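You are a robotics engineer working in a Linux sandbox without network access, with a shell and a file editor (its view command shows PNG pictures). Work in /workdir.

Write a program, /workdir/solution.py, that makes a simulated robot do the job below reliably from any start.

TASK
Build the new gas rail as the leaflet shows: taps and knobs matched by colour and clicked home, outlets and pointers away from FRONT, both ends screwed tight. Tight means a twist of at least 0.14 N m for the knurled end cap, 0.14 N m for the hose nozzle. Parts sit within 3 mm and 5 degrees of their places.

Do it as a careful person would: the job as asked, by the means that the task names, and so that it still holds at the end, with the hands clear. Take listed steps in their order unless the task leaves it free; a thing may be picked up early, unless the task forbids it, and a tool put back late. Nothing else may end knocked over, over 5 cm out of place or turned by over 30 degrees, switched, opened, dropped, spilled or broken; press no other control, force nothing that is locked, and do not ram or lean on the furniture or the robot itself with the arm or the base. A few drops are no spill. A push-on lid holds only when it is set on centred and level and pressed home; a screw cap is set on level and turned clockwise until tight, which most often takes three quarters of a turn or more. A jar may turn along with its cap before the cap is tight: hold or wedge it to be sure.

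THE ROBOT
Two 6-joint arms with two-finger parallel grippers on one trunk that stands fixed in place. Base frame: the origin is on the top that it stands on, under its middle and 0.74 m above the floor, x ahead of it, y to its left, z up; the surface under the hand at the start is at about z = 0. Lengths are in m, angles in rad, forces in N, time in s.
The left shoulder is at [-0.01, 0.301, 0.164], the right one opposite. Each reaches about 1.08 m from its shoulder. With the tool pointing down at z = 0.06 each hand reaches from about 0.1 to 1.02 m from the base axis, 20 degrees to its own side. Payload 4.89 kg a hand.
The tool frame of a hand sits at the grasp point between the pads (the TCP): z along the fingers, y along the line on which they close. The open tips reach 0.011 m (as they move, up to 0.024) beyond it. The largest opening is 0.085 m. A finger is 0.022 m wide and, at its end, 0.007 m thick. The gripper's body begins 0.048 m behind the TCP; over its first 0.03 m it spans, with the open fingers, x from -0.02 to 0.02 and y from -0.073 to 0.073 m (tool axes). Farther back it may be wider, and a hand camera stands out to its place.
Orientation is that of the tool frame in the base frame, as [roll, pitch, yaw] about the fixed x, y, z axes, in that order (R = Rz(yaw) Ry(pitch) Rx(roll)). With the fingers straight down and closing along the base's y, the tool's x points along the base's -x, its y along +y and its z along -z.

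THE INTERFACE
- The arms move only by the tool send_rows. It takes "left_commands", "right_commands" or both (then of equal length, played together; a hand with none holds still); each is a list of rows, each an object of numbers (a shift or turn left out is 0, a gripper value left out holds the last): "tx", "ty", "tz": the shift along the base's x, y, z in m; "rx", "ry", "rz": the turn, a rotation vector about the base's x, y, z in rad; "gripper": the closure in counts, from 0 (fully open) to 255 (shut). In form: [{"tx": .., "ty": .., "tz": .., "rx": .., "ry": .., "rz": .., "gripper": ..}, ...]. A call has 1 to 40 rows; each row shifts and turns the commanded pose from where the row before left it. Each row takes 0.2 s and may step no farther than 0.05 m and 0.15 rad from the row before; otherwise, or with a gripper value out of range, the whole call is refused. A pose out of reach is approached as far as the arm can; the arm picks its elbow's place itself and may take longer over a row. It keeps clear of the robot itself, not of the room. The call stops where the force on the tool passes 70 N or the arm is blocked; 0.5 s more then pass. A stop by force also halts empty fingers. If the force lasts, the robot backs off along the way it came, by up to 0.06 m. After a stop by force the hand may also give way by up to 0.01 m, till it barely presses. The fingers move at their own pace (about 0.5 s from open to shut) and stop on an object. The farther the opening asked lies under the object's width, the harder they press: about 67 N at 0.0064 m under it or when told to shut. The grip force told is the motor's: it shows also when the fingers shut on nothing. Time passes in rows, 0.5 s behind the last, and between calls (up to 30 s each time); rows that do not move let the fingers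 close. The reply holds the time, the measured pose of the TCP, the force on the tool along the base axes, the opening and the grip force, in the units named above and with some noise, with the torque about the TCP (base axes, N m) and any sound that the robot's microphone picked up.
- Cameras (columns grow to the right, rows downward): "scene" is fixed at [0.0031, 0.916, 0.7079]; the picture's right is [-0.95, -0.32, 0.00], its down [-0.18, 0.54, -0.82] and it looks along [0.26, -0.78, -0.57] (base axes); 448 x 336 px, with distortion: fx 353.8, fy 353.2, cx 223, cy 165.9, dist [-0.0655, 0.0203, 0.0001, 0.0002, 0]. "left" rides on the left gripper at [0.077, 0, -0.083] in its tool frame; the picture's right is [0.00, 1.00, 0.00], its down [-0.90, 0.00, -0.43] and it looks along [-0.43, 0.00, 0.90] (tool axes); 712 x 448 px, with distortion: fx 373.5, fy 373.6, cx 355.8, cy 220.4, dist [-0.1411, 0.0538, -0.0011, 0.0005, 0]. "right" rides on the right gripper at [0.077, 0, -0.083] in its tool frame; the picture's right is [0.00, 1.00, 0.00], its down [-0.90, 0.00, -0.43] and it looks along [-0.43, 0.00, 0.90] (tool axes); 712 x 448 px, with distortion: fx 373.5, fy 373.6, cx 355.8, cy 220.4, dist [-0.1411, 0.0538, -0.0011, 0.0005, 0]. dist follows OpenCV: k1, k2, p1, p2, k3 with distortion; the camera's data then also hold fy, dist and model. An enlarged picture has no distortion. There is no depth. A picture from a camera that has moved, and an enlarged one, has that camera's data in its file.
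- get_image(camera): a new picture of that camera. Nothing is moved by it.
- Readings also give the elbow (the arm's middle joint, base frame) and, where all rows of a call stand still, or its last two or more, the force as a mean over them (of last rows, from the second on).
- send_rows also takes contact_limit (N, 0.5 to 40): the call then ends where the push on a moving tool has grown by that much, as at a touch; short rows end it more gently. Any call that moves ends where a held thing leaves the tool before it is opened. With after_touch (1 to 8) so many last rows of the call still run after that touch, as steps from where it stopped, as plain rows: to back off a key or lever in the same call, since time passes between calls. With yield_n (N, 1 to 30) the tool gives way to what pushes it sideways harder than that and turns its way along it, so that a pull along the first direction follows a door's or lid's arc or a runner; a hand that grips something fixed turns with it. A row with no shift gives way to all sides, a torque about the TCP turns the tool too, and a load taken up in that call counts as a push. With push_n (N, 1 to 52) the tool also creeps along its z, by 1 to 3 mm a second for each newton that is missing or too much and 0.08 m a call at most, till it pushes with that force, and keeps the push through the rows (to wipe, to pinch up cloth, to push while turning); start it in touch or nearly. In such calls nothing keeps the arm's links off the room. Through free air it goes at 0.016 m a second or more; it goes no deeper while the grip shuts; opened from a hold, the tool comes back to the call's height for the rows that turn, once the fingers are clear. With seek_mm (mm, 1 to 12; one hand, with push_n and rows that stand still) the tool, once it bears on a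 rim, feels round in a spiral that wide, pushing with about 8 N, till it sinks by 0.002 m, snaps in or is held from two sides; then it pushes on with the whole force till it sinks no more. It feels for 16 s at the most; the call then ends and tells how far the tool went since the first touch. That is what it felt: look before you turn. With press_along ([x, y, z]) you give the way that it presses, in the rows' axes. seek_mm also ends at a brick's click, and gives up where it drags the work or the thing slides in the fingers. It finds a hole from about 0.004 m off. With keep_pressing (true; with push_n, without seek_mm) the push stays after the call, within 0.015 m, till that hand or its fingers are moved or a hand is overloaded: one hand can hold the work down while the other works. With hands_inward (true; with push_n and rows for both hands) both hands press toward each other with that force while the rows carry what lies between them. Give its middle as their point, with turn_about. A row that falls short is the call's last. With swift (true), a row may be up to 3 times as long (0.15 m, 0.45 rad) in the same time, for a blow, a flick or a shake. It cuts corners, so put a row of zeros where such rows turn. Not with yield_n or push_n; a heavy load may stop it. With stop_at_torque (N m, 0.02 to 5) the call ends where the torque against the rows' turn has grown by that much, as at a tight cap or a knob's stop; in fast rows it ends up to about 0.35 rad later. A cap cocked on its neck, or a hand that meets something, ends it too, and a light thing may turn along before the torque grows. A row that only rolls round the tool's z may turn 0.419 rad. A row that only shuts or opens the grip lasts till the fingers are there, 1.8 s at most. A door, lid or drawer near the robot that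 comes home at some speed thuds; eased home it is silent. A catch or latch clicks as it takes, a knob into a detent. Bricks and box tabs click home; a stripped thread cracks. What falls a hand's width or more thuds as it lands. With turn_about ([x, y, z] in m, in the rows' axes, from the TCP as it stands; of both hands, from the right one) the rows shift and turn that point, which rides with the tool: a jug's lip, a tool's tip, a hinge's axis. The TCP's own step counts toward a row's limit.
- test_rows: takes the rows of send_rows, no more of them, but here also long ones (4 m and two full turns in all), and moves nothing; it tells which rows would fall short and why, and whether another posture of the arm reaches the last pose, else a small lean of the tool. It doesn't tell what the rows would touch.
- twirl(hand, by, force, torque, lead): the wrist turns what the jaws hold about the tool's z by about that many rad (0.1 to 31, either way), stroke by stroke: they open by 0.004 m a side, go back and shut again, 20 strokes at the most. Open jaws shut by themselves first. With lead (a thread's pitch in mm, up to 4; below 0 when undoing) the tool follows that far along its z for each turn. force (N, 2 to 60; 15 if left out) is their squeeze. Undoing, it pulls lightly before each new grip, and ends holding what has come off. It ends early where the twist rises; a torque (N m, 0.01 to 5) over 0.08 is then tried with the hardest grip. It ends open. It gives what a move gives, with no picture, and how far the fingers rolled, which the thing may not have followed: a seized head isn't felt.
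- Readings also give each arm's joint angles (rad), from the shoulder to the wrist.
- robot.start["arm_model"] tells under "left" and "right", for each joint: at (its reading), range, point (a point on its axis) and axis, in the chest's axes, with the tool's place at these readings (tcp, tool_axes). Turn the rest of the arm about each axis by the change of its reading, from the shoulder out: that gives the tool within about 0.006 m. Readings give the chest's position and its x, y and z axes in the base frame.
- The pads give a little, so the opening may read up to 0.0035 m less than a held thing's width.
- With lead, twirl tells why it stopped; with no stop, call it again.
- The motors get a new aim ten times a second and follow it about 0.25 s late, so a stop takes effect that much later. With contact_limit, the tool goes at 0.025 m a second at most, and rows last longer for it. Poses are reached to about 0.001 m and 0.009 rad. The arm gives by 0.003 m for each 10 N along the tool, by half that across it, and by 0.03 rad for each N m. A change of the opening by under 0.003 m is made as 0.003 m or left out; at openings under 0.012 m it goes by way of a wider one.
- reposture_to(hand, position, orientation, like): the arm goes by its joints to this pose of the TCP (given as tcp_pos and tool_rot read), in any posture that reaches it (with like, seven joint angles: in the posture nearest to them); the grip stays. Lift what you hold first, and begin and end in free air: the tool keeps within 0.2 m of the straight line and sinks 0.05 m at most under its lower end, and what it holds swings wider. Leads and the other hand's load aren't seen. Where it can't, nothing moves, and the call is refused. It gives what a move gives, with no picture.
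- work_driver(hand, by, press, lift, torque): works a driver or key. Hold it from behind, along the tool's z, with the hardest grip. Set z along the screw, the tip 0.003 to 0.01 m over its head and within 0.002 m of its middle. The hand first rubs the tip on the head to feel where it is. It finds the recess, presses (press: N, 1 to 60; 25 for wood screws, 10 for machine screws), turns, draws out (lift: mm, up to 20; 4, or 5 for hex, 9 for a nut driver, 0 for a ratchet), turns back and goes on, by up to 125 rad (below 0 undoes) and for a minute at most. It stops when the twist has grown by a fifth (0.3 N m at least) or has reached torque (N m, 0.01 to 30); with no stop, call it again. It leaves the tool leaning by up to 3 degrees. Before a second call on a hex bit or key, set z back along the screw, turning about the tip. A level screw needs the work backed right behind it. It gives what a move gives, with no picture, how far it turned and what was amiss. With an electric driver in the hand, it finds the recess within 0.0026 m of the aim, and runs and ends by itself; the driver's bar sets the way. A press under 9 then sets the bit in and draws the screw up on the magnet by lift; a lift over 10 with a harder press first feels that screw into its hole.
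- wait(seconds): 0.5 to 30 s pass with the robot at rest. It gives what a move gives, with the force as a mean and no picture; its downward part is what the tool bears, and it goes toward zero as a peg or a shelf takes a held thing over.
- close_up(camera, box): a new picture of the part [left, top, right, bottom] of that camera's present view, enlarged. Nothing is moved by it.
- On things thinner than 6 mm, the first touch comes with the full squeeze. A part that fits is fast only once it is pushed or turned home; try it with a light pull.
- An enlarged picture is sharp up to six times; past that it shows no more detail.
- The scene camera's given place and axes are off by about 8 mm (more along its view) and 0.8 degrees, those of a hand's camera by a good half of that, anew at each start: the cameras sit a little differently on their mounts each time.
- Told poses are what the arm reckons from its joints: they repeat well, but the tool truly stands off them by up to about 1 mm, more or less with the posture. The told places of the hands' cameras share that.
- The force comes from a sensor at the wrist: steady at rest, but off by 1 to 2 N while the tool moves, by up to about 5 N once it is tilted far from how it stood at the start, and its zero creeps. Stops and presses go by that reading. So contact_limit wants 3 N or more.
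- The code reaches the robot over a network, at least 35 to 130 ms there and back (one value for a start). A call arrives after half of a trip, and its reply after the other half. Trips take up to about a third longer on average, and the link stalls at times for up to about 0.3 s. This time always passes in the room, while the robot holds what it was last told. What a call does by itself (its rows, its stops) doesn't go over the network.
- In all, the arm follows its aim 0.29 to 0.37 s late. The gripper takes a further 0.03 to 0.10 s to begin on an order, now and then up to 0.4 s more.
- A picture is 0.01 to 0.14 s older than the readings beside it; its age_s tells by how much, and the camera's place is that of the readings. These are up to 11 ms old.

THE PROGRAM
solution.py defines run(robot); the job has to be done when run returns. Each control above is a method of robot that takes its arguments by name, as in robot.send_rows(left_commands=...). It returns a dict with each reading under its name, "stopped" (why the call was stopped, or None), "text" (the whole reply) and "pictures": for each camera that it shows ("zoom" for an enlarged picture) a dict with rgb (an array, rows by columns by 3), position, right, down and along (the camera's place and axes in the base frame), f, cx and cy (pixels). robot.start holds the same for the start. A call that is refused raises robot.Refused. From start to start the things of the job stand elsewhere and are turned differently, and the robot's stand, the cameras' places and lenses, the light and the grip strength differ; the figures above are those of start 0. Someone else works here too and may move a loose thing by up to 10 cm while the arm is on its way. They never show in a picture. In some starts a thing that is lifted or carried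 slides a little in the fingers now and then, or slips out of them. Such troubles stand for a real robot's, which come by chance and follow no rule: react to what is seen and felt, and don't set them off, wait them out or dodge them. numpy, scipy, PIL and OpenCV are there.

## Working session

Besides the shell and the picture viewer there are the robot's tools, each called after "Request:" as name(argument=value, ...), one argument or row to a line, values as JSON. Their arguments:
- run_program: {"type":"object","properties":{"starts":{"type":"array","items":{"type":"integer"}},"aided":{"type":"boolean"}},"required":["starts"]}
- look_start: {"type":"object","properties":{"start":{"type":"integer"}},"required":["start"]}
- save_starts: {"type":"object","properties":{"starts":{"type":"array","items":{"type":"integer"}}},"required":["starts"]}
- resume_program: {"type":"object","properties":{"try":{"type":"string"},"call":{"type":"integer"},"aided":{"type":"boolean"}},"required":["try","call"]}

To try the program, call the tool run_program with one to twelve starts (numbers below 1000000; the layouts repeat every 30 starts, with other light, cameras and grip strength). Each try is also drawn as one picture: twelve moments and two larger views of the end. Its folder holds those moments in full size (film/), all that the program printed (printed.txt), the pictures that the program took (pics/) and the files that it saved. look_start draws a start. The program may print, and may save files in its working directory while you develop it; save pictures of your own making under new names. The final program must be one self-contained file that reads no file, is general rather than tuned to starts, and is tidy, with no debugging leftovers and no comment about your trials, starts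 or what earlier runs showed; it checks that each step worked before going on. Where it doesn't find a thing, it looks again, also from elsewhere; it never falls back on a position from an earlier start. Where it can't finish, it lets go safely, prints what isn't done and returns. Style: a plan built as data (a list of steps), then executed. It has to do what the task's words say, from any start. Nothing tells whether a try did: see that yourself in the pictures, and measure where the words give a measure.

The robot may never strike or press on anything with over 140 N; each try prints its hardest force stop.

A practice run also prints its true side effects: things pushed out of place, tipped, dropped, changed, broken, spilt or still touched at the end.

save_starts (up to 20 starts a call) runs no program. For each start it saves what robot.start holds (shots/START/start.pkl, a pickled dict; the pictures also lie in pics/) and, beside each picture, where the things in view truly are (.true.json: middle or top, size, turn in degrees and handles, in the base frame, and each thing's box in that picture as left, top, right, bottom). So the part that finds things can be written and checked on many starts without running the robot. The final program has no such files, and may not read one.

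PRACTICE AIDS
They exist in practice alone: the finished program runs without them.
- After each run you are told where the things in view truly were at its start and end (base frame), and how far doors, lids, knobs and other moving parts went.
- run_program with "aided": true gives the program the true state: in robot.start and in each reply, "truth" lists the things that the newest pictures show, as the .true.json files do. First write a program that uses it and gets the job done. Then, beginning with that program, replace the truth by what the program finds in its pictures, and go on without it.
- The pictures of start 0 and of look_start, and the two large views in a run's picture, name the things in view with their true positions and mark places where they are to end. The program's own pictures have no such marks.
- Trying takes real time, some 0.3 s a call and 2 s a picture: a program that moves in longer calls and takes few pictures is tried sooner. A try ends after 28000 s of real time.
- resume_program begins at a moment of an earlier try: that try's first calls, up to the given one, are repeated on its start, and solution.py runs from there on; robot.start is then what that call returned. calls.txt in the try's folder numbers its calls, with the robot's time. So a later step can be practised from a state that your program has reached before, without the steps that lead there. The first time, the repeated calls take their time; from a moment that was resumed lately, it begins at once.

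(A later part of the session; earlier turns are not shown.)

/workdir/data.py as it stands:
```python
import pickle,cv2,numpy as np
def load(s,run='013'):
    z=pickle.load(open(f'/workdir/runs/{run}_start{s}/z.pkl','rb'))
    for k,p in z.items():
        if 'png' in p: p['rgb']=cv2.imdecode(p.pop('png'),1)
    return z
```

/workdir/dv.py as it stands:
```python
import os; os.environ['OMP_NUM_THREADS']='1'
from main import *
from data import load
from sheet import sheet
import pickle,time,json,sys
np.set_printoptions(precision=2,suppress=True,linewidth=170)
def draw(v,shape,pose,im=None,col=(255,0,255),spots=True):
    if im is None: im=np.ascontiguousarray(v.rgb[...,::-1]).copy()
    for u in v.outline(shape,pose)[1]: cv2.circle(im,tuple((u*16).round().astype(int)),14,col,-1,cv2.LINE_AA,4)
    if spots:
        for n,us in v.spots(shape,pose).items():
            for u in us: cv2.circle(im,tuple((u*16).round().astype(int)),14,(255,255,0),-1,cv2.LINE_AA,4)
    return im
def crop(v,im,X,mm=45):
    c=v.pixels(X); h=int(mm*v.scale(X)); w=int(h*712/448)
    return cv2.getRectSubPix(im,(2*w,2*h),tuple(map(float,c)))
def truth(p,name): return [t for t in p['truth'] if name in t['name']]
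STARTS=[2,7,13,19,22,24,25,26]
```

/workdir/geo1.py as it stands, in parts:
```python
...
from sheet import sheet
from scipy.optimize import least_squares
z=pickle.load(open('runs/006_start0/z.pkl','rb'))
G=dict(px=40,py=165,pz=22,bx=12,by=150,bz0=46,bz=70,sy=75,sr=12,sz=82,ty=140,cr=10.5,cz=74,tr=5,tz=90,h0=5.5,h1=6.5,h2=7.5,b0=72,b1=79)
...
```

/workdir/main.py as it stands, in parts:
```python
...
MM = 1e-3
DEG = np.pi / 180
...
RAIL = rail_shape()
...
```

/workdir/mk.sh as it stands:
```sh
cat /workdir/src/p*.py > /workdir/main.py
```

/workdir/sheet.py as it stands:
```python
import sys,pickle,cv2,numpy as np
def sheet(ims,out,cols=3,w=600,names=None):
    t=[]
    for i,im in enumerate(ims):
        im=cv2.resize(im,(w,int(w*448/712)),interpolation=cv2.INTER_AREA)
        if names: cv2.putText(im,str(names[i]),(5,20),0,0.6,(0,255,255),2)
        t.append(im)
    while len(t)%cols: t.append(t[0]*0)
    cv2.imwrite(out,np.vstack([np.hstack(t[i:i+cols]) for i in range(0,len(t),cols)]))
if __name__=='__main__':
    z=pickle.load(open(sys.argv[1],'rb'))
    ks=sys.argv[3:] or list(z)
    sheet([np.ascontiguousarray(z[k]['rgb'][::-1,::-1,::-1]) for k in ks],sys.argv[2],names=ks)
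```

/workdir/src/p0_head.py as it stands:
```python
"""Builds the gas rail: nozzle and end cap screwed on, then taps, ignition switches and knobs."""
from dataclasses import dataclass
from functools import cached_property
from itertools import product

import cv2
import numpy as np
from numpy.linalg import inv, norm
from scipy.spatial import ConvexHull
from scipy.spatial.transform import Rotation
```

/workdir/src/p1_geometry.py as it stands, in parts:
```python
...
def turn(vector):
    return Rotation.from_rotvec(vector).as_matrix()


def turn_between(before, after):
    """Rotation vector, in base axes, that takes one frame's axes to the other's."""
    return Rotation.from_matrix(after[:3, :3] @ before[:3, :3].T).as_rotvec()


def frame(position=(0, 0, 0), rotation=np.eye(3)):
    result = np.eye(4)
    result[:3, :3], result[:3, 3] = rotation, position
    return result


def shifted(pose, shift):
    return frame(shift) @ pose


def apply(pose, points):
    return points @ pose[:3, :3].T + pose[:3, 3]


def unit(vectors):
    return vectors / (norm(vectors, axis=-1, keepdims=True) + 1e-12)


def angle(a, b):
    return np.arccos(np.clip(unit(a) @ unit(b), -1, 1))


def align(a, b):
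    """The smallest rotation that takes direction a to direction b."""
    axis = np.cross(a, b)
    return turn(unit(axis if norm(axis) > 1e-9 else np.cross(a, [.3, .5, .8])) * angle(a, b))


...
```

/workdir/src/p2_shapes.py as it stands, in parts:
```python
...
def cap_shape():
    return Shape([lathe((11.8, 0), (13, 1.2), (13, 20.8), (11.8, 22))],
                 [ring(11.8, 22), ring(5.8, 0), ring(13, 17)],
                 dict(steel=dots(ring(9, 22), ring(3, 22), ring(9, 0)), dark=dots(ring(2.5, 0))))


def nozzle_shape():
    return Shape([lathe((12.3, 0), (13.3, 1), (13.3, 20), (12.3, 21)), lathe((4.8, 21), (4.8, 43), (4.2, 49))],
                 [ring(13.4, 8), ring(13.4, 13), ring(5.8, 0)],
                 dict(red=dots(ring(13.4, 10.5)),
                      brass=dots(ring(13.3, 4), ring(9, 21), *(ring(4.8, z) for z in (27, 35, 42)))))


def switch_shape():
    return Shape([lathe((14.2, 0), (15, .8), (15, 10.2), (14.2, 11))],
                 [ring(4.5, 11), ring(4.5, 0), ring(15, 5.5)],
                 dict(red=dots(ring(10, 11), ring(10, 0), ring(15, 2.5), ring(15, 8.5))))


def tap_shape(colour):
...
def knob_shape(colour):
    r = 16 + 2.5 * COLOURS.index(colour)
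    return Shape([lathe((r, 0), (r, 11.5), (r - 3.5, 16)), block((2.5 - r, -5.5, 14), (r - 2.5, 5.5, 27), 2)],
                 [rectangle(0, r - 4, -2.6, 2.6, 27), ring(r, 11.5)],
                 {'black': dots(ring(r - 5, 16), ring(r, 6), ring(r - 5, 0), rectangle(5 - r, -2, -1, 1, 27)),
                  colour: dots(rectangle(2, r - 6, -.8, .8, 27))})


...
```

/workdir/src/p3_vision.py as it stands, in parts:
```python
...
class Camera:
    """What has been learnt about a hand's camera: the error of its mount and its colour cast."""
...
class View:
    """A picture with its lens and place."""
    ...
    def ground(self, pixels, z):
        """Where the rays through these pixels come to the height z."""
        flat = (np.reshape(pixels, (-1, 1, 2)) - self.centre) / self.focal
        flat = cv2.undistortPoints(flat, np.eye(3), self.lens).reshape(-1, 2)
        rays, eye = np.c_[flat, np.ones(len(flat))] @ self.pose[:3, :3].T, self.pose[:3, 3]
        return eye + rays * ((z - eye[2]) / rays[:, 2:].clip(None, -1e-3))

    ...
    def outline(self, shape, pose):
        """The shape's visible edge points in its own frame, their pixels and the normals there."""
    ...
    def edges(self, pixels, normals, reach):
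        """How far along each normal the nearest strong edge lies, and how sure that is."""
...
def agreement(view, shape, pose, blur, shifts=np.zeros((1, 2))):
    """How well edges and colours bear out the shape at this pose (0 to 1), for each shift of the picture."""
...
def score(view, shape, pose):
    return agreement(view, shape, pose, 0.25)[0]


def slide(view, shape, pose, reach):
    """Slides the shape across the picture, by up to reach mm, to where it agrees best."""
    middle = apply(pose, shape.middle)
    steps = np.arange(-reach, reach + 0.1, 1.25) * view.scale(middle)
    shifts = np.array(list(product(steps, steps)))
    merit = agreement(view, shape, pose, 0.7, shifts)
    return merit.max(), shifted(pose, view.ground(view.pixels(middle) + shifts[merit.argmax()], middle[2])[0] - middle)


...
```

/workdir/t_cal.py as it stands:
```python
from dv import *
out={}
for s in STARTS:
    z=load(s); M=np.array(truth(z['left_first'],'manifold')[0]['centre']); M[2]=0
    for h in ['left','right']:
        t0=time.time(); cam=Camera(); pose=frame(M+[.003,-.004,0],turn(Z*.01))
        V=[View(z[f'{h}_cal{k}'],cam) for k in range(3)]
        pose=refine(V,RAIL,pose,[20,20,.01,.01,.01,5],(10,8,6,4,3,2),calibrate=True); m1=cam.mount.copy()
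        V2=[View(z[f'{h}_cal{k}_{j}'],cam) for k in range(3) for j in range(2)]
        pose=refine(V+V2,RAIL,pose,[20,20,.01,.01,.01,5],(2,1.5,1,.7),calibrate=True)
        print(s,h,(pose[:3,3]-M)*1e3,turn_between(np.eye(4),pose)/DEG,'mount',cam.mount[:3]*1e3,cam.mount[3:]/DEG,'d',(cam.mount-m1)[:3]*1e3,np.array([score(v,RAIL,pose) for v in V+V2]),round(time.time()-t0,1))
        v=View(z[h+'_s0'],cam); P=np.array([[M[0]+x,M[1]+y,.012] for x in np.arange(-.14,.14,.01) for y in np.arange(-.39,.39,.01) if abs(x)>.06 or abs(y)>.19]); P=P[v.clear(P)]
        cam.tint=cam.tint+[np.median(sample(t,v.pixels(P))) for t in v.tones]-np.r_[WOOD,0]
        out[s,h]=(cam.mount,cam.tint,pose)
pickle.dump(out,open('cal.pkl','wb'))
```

```bash
cd /workdir && python3 - <<'E'
import re
s=open('src/p3_vision.py').read()
i=s.index('def slide(')
s=s[:i]+'''def slide(view, shape, pose, reach, step=1.25):
    """Slides the shape across the picture, by up to reach mm, to where it agrees best."""
    middle = apply(pose, shape.middle)
    steps = np.arange(-reach, reach + 0.1, step) * view.scale(middle)
    shifts = np.array(list(product(steps, steps)))
    merit = agreement(view, shape, pose, 0.55 * step, shifts)
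    return merit.max(), shifted(pose, view.ground(view.pixels(middle) + shifts[merit.argmax()], middle[2])[0] - middle)


def nudged(pose, pivot, change, axes=np.eye(3)):
    """The pose shifted (mm) along and turned (degrees) about the axes, round the pivot."""
    return frame(pivot + axes @ change[:3] * MM, turn(axes @ change[3:] * DEG)) @ shifted(pose, -pivot)


def refine(views, shape, guess, slack, reaches=(2.5, 1.5, 1, 0.7, 0.7), axes=np.eye(3)):
    """Draws the outline onto the pictures' edges; slack is how far the guess may be off (mm, degrees)."""
    pivot, stiffness = apply(guess, shape.middle), 1 / np.square(slack)
    pose, change = guess, np.zeros(6)
    for reach in reaches:
        matrix, vector = np.diag(stiffness), -change * stiffness
        trials = [nudged(guess, pivot, change + step, axes) for step in 0.01 * np.eye(6)]
        for view in views:
            points, pixels, normals = view.outline(shape, pose)
            if len(points) < 12:
                continue
            scale = view.scale(apply(pose, points))
            offset, weight = view.edges(pixels, normals, np.maximum(reach * scale, 2))
            moved = view.pixels(np.array([apply(trial, points) for trial in trials]))
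            slopes = ((moved - pixels) * normals).sum(2) / 0.01 / scale
            weight = weight / (1 + (offset / scale / (0.3 * reach)) ** 2) / (0.25 + 0.25 * reach) ** 2
            matrix += slopes * weight @ slopes.T
            vector += slopes * weight @ (offset / scale)
        change = change + np.linalg.solve(matrix, vector)
        pose = nudged(guess, pivot, change, axes)
    return pose


def calibrate(views, rail):
    """Sets the camera's mount so that all views show the rail at one place; returns that and the misfit (mm)."""
    camera, sightings = views[0].camera, []
    for view in views:
        pose = slide(view, RAIL, rail, 20, 2.5)[1]
        pose = refine([view], RAIL, pose, [10, 10, 8, 2, 2, 2], (5, 4, 3, 2, 2, 1.5, 1, 1))
        points, pixels, normals = view.outline(RAIL, pose)
        sightings.append((view, points, pixels, normals / view.scale(apply(pose, points))[:, None]))

    def placed(x):
        return nudged(rail, rail[:3, 3], np.r_[x[6:8], 0, 0, 0, x[8]])

    def misfit(x):
        camera.mount = x[:6] * np.repeat([MM, DEG], 3)
        return np.concatenate([((view.pixels(apply(placed(x), points)) - pixels) * normals).sum(1)
                               for view, points, pixels, normals in sightings] + [x[:6] / np.repeat([5, 0.6], 3)])

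    best = least_squares(misfit, np.zeros(9)).x
    return placed(best), np.sqrt(np.mean(misfit(best) ** 2))


'''
open('src/p3_vision.py','w').write(s)
s=open('src/p0_head.py').read().replace('from scipy.spatial import','from scipy.optimize import least_squares\nfrom scipy.spatial import')
open('src/p0_head.py','w').write(s)
s=open('t_cal.py').read()
a=s.index("        V=[View");b=s.index("        v=View(z[h+'_s0']")
s=s[:a]+'''        V=[View(z[f'{h}_{k}'],cam) for k in ['cal0','cal1','cal2','s0','first' if h=='left' else 's1']]
        pose,mis=calibrate(V,pose)
        V2=[View(z[f'{h}_cal{k}_{j}'],cam) for k in range(3) for j in range(2)]
        print(s,h,(pose[:2,3]-M[:2])*1e3,round(turn_between(np.eye(4),pose)[2]/DEG,2),'mount',cam.mount[:3]*1e3,cam.mount[3:]/DEG,round(mis,2),np.array([score(v,RAIL,pose) for v in V+V2]),round(time.time()-t0,1))
'''+s[b:]
open('t_cal.py','w').write(s)
E
sh mk.sh; python3 t_cal.py
```

```text
2 left [-0.56 -0.48] 0.03 mount [-0.51  0.89 -0.95] [-0.23  0.46  0.41] 0.18 [0.74 0.79 0.78 0.8  0.75 0.71 0.73 0.82 0.83 0.82 0.8 ] 1.1
2 right [-1.04 -0.16] 0.06 mount [-3.75 -1.26 -0.53] [ 0.13 -0.1   0.78] 0.25 [0.73 0.8  0.76 0.73 0.74 0.69 0.74 0.82 0.85 0.72 0.79] 1.1
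7 left [ 1.66 -2.21] -0.11 mount [ 5.   -1.92 -5.67] [ 0.11 -0.23  0.29] 0.4 [0.72 0.77 0.77 0.79 0.69 0.7  0.67 0.77 0.78 0.8  0.78] 1.1
7 right [ 0.37 -1.14] 0.03 mount [-2.73  3.8  -7.05] [ 0.12 -0.02  0.01] 0.26 [0.72 0.77 0.77 0.72 0.72 0.68 0.72 0.71 0.77 0.81 0.81] 1.1
13 left [-0.31  1.51] 0.04 mount [ 1.19 -0.89  3.38] [-0.52  0.21 -0.01] 0.47 [0.73 0.77 0.78 0.8  0.72 0.65 0.7  0.71 0.82 0.82 0.81] 1.1
13 right [0.17 0.46] 0.04 mount [ 0.52  6.4  -5.41] [ 0.27  0.13 -0.12] 0.31 [0.75 0.78 0.77 0.73 0.67 0.69 0.75 0.77 0.83 0.75 0.78] 1.1
19 left [1.06 0.65] 0.03 mount [ 1.46 -1.81 -4.67] [-0.09  0.28  0.14] 0.22 [0.78 0.8  0.81 0.81 0.74 0.76 0.76 0.8  0.84 0.86 0.86] 1.1
19 right [0.52 0.46] 0.05 mount [1.32 2.26 1.53] [-0.07 -0.11  0.14] 0.47 [0.76 0.81 0.78 0.71 0.68 0.72 0.77 0.81 0.85 0.75 0.77] 1.1
22 left [-0.86  0.41] 0.01 mount [-1.95  1.28 -1.72] [ 0.09 -0.19 -0.15] 0.48 [0.77 0.82 0.8  0.8  0.7  0.67 0.77 0.84 0.84 0.77 0.77] 1.1
22 right [-1.08  0.92] 0.06 mount [ 4.37 -1.59 -0.52] [-0.13  0.02 -0.34] 0.27 [0.74 0.78 0.8  0.75 0.77 0.69 0.75 0.77 0.81 0.75 0.79] 1.2
24 left [ 1.53 -0.5 ] 0.01 mount [-1.28 -4.99 -0.26] [-0.09 -0.4   0.34] 0.22 [0.73 0.8  0.78 0.8  0.76 0.74 0.78 0.82 0.83 0.81 0.81] 1.1
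24 right [ 1.13 -1.89] 0.46 mount [-2.34  1.27 -8.05] [ 0.13  0.7  -0.31] 0.83 [0.74 0.73 0.77 0.71 0.51 0.64 0.73 0.75 0.77 0.74 0.85] 1.1
25 left [1.04 1.43] -0.03 mount [ 2.84 -5.24 -1.85] [-0.35 -0.07 -0.02] 0.3 [0.74 0.78 0.79 0.79 0.77 0.76 0.76 0.8  0.83 0.8  0.79] 1.2
25 right [ 0.11 -0.32] 0.1 mount [ 2.07  0.82 -3.55] [-0.08  0.   -0.26] 0.33 [0.75 0.78 0.75 0.72 0.61 0.69 0.74 0.83 0.85 0.72 0.7 ] 1.1
26 left [-0.45 -1.08] -0.09 mount [ 0.17 -3.52  2.02] [-0.39 -0.09  0.85] 0.29 [0.68 0.76 0.76 0.81 0.77 0.66 0.72 0.77 0.8  0.77 0.78] 1.1
26 right [-0.63 -0.2 ] 0.02 mount [-2.38 -4.58 -3.36] [0.32 0.37 0.21] 0.46 [0.72 0.79 0.77 0.72 0.56 0.61 0.72 0.81 0.84 0.78 0.8 ] 1.1
```

```bash
cd /workdir && cat > t_part.py <<'E'
from dv import *
cal=pickle.load(open('cal.pkl','rb'))
SH={'knurled':(cap_shape(),[Z,X,-Z],True,11),'nozzle':(nozzle_shape(),[X,Z],True,24.5),'switch':(switch_shape(),[Z,unit(X+Z),X],True,5.5),
 'medium gas':(tap_shape('green'),[Z],False,None),'small control':(knob_shape('blue'),[Z],False,13.5),'medium control':(knob_shape('green'),[Z],False,13.5),'large control':(knob_shape('white'),[Z],False,13.5)}
def recognise(view,shape,ups,rnd,point,floor):
    tries=[]
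    for up in ups:
        for yaw in np.arange(0,360,360 if rnd and abs(up[2])==1 else 15):
            R=turn(Z*yaw*DEG)@align(up,Z)
            z=floor+((shape.middle-shape.points)@R[2]).max()
            mid=view.ground(view.pixels(point),z)[0]
            tries.append(slide(view,shape,frame(mid-R@shape.middle,R),14))
    tries.sort(key=lambda t:-t[0])
    fits=[refine([view],shape,p,[5,5,8,10,10,10]) for _,p in tries[:6]]
    sc=[score(view,shape,p) for p in fits]
    return max(sc),fits[int(np.argmax(sc))],sc
rng=np.random.default_rng(0); ims=[];names=[]
for n,(shape,ups,rnd,zc) in SH.items():
  if len(sys.argv)>1 and not any(a in n for a in sys.argv[1:]): continue
  for s in STARTS:
    z=load(s)
    for k in z:
        if n in k:
            h=k.split('_')[0]; cam=Camera(); cam.mount,cam.tint,rail=cal[s,h]; v=View(z[k],cam)
            T=min(truth(z[k],n) or [dict(centre=[0,0,0],yaw=0,tilt=0)],key=lambda t:norm(v.pixels(np.array(t['centre']))-v.size/2)); C=np.array(T['centre'])
            if not C.any(): continue
            t0=time.time(); sc,p,al=recognise(v,shape,ups,rnd,C+rng.normal(0,.003,3),.016 if 'gas' in n else .012)
            c=apply(p,np.array([0,0,zc*MM]) if zc else np.array([8,0,18.5])*MM)
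            print(s,k[:26].ljust(26),round(sc,2),'err',(c-C)*1e3,'tilt',round(angle(p[:3,2],Z)/DEG,1),T['tilt'],'yaw',round(np.arctan2(p[1,0],p[0,0])/DEG-90,1) if not rnd else '',T['yaw'] if not rnd else '',np.array(al),round(time.time()-t0,1))
            ims.append(crop(v,draw(v,shape,p),C,30)); names.append(f'{s} {k[5:12]}')
sheet(ims,'v/a.png',cols=6,w=320,names=names)
E
python3 t_part.py knurled nozzle
```

```text
2 left_far0_knurled end cap  0.72 err [-0.16 -0.85 -3.65] tilt 0.3 0 yaw   [0.72 0.29 0.28 0.27 0.1  0.26] 0.3
2 left_hov1_knurled end cap  0.67 err [-0.78 -0.17  1.37] tilt 0.4 0 yaw   [0.67 0.31 0.26 0.35 0.27 0.29] 0.3
7 left_far0_knurled end cap  0.59 err [ 2.28 -2.09 -2.23] tilt 0.1 0 yaw   [0.59 0.25 0.27 0.19 0.27 0.19] 0.3
7 left_hov1_knurled end cap  0.62 err [ 2.66 -0.58 -0.8 ] tilt 0.2 0 yaw   [0.62 0.24 0.23 0.1  0.27 0.27] 0.3
13 left_far0_knurled end cap  0.67 err [ 0.07  1.81 -1.49] tilt 0.6 0 yaw   [0.67 0.35 0.33 0.26 0.28 0.25] 0.3
13 left_hov1_knurled end cap  0.66 err [-0.76  0.8   0.23] tilt 0.4 0 yaw   [0.66 0.12 0.26 0.24 0.1  0.25] 0.3
19 left_far0_knurled end cap  0.53 err [ 6.14 -1.    6.62] tilt 92.7 87 yaw   [0.47 0.42 0.53 0.37 0.38 0.31] 0.3
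19 left_hov1_knurled end cap  0.45 err [-4.94 -0.8   9.01] tilt 87.5 87 yaw   [0.43 0.35 0.44 0.41 0.45 0.33] 0.3
22 left_far0_knurled end cap  0.55 err [-0.4   1.11 -4.05] tilt 0.6 0 yaw   [0.55 0.25 0.08 0.19 0.25 0.21] 0.3
22 left_hov1_knurled end cap  0.69 err [-1.9   0.52  2.61] tilt 0.7 0 yaw   [0.69 0.29 0.3  0.3  0.26 0.09] 0.3
24 left_far0_knurled end cap  0.56 err [ 3.66 -3.32 -9.48] tilt 4.4 0 yaw   [0.56 0.27 0.24 0.3  0.2  0.31] 0.3
24 left_hov1_knurled end cap  0.74 err [-0.04 -0.52  2.86] tilt 1.3 0 yaw   [0.74 0.13 0.11 0.29 0.28 0.27] 0.3
25 left_far0_knurled end cap  0.47 err [ 5.07  1.64 -5.96] tilt 0.7 87 yaw   [0.47 0.17 0.38 0.34 0.3  0.3 ] 0.3
25 left_hov1_knurled end cap  0.55 err [-6.45  2.65 14.48] tilt 83.6 87 yaw   [0.41 0.44 0.38 0.36 0.55 0.26] 0.3
26 left_far0_knurled end cap  0.67 err [ 1.41 -1.33  2.05] tilt 0.2 0 yaw   [0.67 0.37 0.4  0.34 0.24 0.28] 0.3
26 left_hov1_knurled end cap  0.69 err [-0.85 -0.98  1.62] tilt 0.9 0 yaw   [0.69 0.32 0.28 0.24 0.26 0.29] 0.3
2 left_far1_hose nozzle      0.38 err [1.02 1.18 0.13] tilt 90.3 90 yaw   [0.38 0.25 0.21 0.15 0.06 0.09] 0.4
2 left_hov2_hose nozzle      0.5 err [ 0.25  0.79 -1.41] tilt 90.1 90 yaw   [0.5  0.32 0.35 0.36 0.08 0.11] 0.4
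7 left_far1_hose nozzle      0.1 err [-13.32   8.95   3.48] tilt 85.6 90 yaw   [0.1  0.04 0.06 0.04 0.05 0.08] 0.4
7 left_hov2_hose nozzle      0.42 err [ 1.6  -2.81 -2.05] tilt 95.7 90 yaw   [0.42 0.27 0.3  0.11 0.13 0.08] 0.4
13 left_far1_hose nozzle      0.5 err [ 1.34 -0.58  2.59] tilt 88.8 89 yaw   [0.5  0.28 0.23 0.15 0.09 0.09] 0.4
13 left_hov2_hose nozzle      0.5 err [-2.23  1.14  2.4 ] tilt 90.3 89 yaw   [0.5  0.35 0.35 0.3  0.07 0.09] 0.4
19 left_far1_hose nozzle      0.72 err [1.19 2.34 2.5 ] tilt 88.8 90 yaw   [0.72 0.36 0.33 0.3  0.11 0.15] 0.4
19 left_hov2_hose nozzle      0.66 err [0.63 1.   0.97] tilt 89.1 90 yaw   [0.66 0.36 0.2  0.18 0.07 0.08] 0.4
22 left_far1_hose nozzle      0.34 err [ 1.44  1.18 -3.47] tilt 88.1 90 yaw   [0.32 0.34 0.28 0.19 0.07 0.03] 0.4
22 left_hov2_hose nozzle      0.5 err [-0.79  0.19 -0.79] tilt 89.4 90 yaw   [0.5  0.39 0.27 0.16 0.29 0.13] 0.4
24 left_far1_hose nozzle      0.55 err [ 1.17 -0.52 -1.3 ] tilt 91.0 90 yaw   [0.55 0.23 0.3  0.08 0.1  0.21] 0.4
24 left_hov2_hose nozzle      0.61 err [ 1.66  0.09 -1.49] tilt 91.4 90 yaw   [0.61 0.39 0.47 0.35 0.13 0.1 ] 0.4
25 left_far1_hose nozzle      0.07 err [ -6.6  -11.44   2.66] tilt 86.1 90 yaw   [0.05 0.07 0.04 0.05 0.04 0.03] 0.4
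25 left_hov2_hose nozzle      0.59 err [0.79 2.26 1.11] tilt 88.6 90 yaw   [0.59 0.53 0.21 0.45 0.21 0.44] 0.4
26 left_far1_hose nozzle      0.5 err [ 0.21 -1.1  -0.98] tilt 89.7 90 yaw   [0.5  0.33 0.34 0.17 0.06 0.07] 0.4
26 left_hov2_hose nozzle      0.71 err [-0.68 -1.16  1.07] tilt 89.5 90 yaw   [0.71 0.47 0.16 0.34 0.24 0.3 ] 0.4
```

View /workdir/v/a.png

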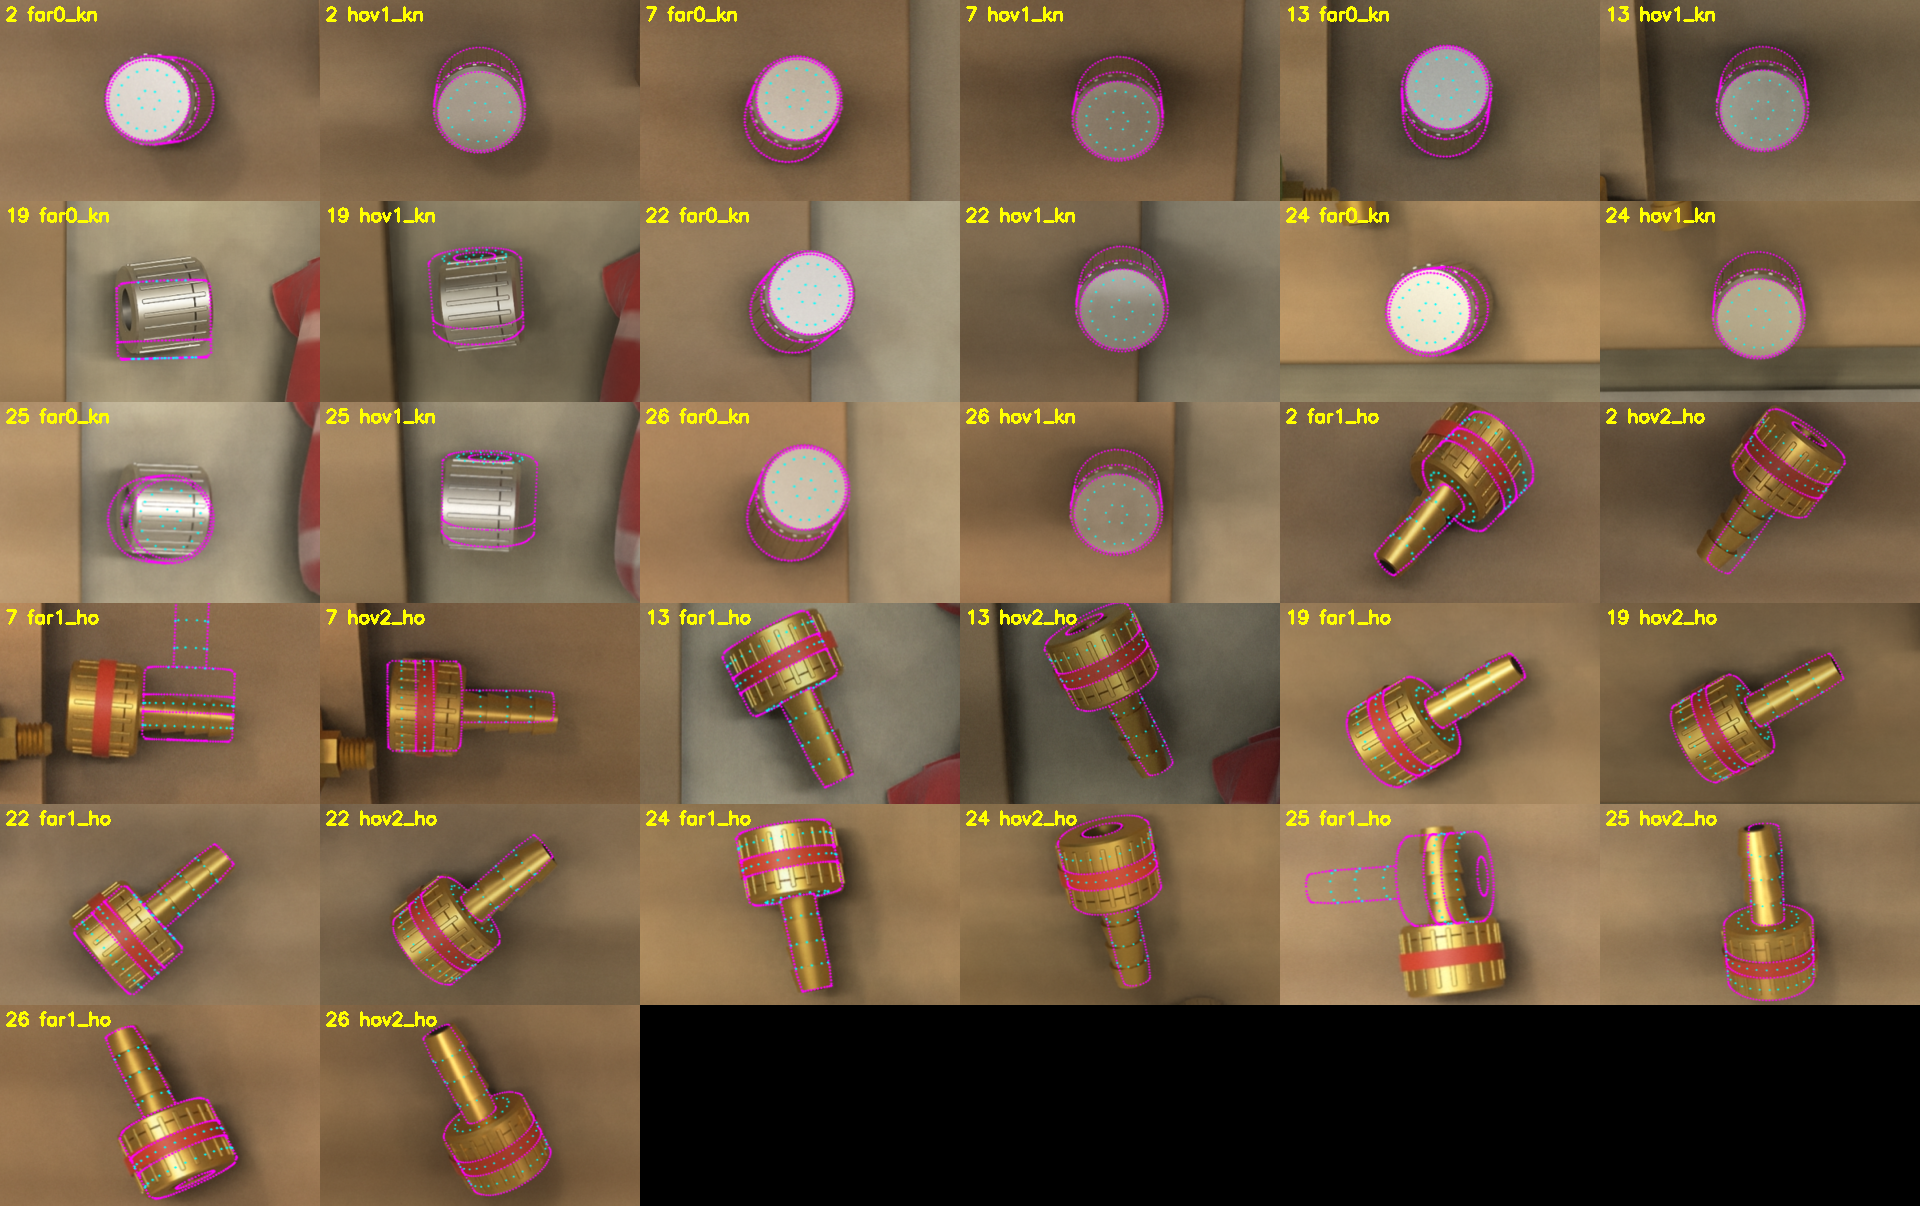

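```bash
cd /workdir && cat > t_big.py <<'E'
from dv import *
cal=pickle.load(open('cal.pkl','rb')); ims=[]
for s,n in [(25,'hov1_kn'),(7,'hov2_ho'),(2,'hov2_ig'),(25,'hov0_me')]:
    z=load(s); k=[k for k in z if n in k][0]; cam=Camera(); cam.mount,cam.tint,rail=cal[s,k.split('_')[0]]; v=View(z[k],cam)
    T=min(z[k]['truth'],key=lambda t:norm(v.pixels(np.array(t['centre']))-v.size/2)); C=np.array(T['centre'])
    # metric rectification at the height of the part's middle, 14 px/mm
    g=np.stack(np.meshgrid(np.arange(-32,32,1/14),np.arange(-20,20,1/14)),-1)*MM
    ax=(Y,X) if 'ig' not in n else (X,Y)
    P=C+g[...,:1]*ax[0]+g[...,1:]*ax[1]
    im=cv2.remap(v.rgb[...,::-1].copy(),np.float32(v.pixels(P)),None,cv2.INTER_CUBIC)
    im=np.uint8(np.clip(im*1.3,0,255))
    for i in range(-30,31,5):
        cv2.line(im,((i+32)*14,0),((i+32)*14,12),(0,255,255)); cv2.putText(im,str(i),((i+32)*14-8,26),0,.4,(0,255,255))
        cv2.line(im,(0,(i+20)*14),(12,(i+20)*14),(0,255,255)); cv2.putText(im,str(i),(14,(i+20)*14+4),0,.4,(0,255,255))
    ims.append(im); print(T['name'],T.get('size'))
cv2.imwrite('v/a.png',np.vstack([np.hstack(ims[:2]),np.hstack(ims[2:])]))
E
python3 t_big.py
```

```text
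knurled end cap [0.026, 0.026, 0.022]
hose nozzle [0.027, 0.027, 0.049]
ignition switch [0.03, 0.029, 0.011]
medium gas tap [0.026, 0.042, 0.061]
```

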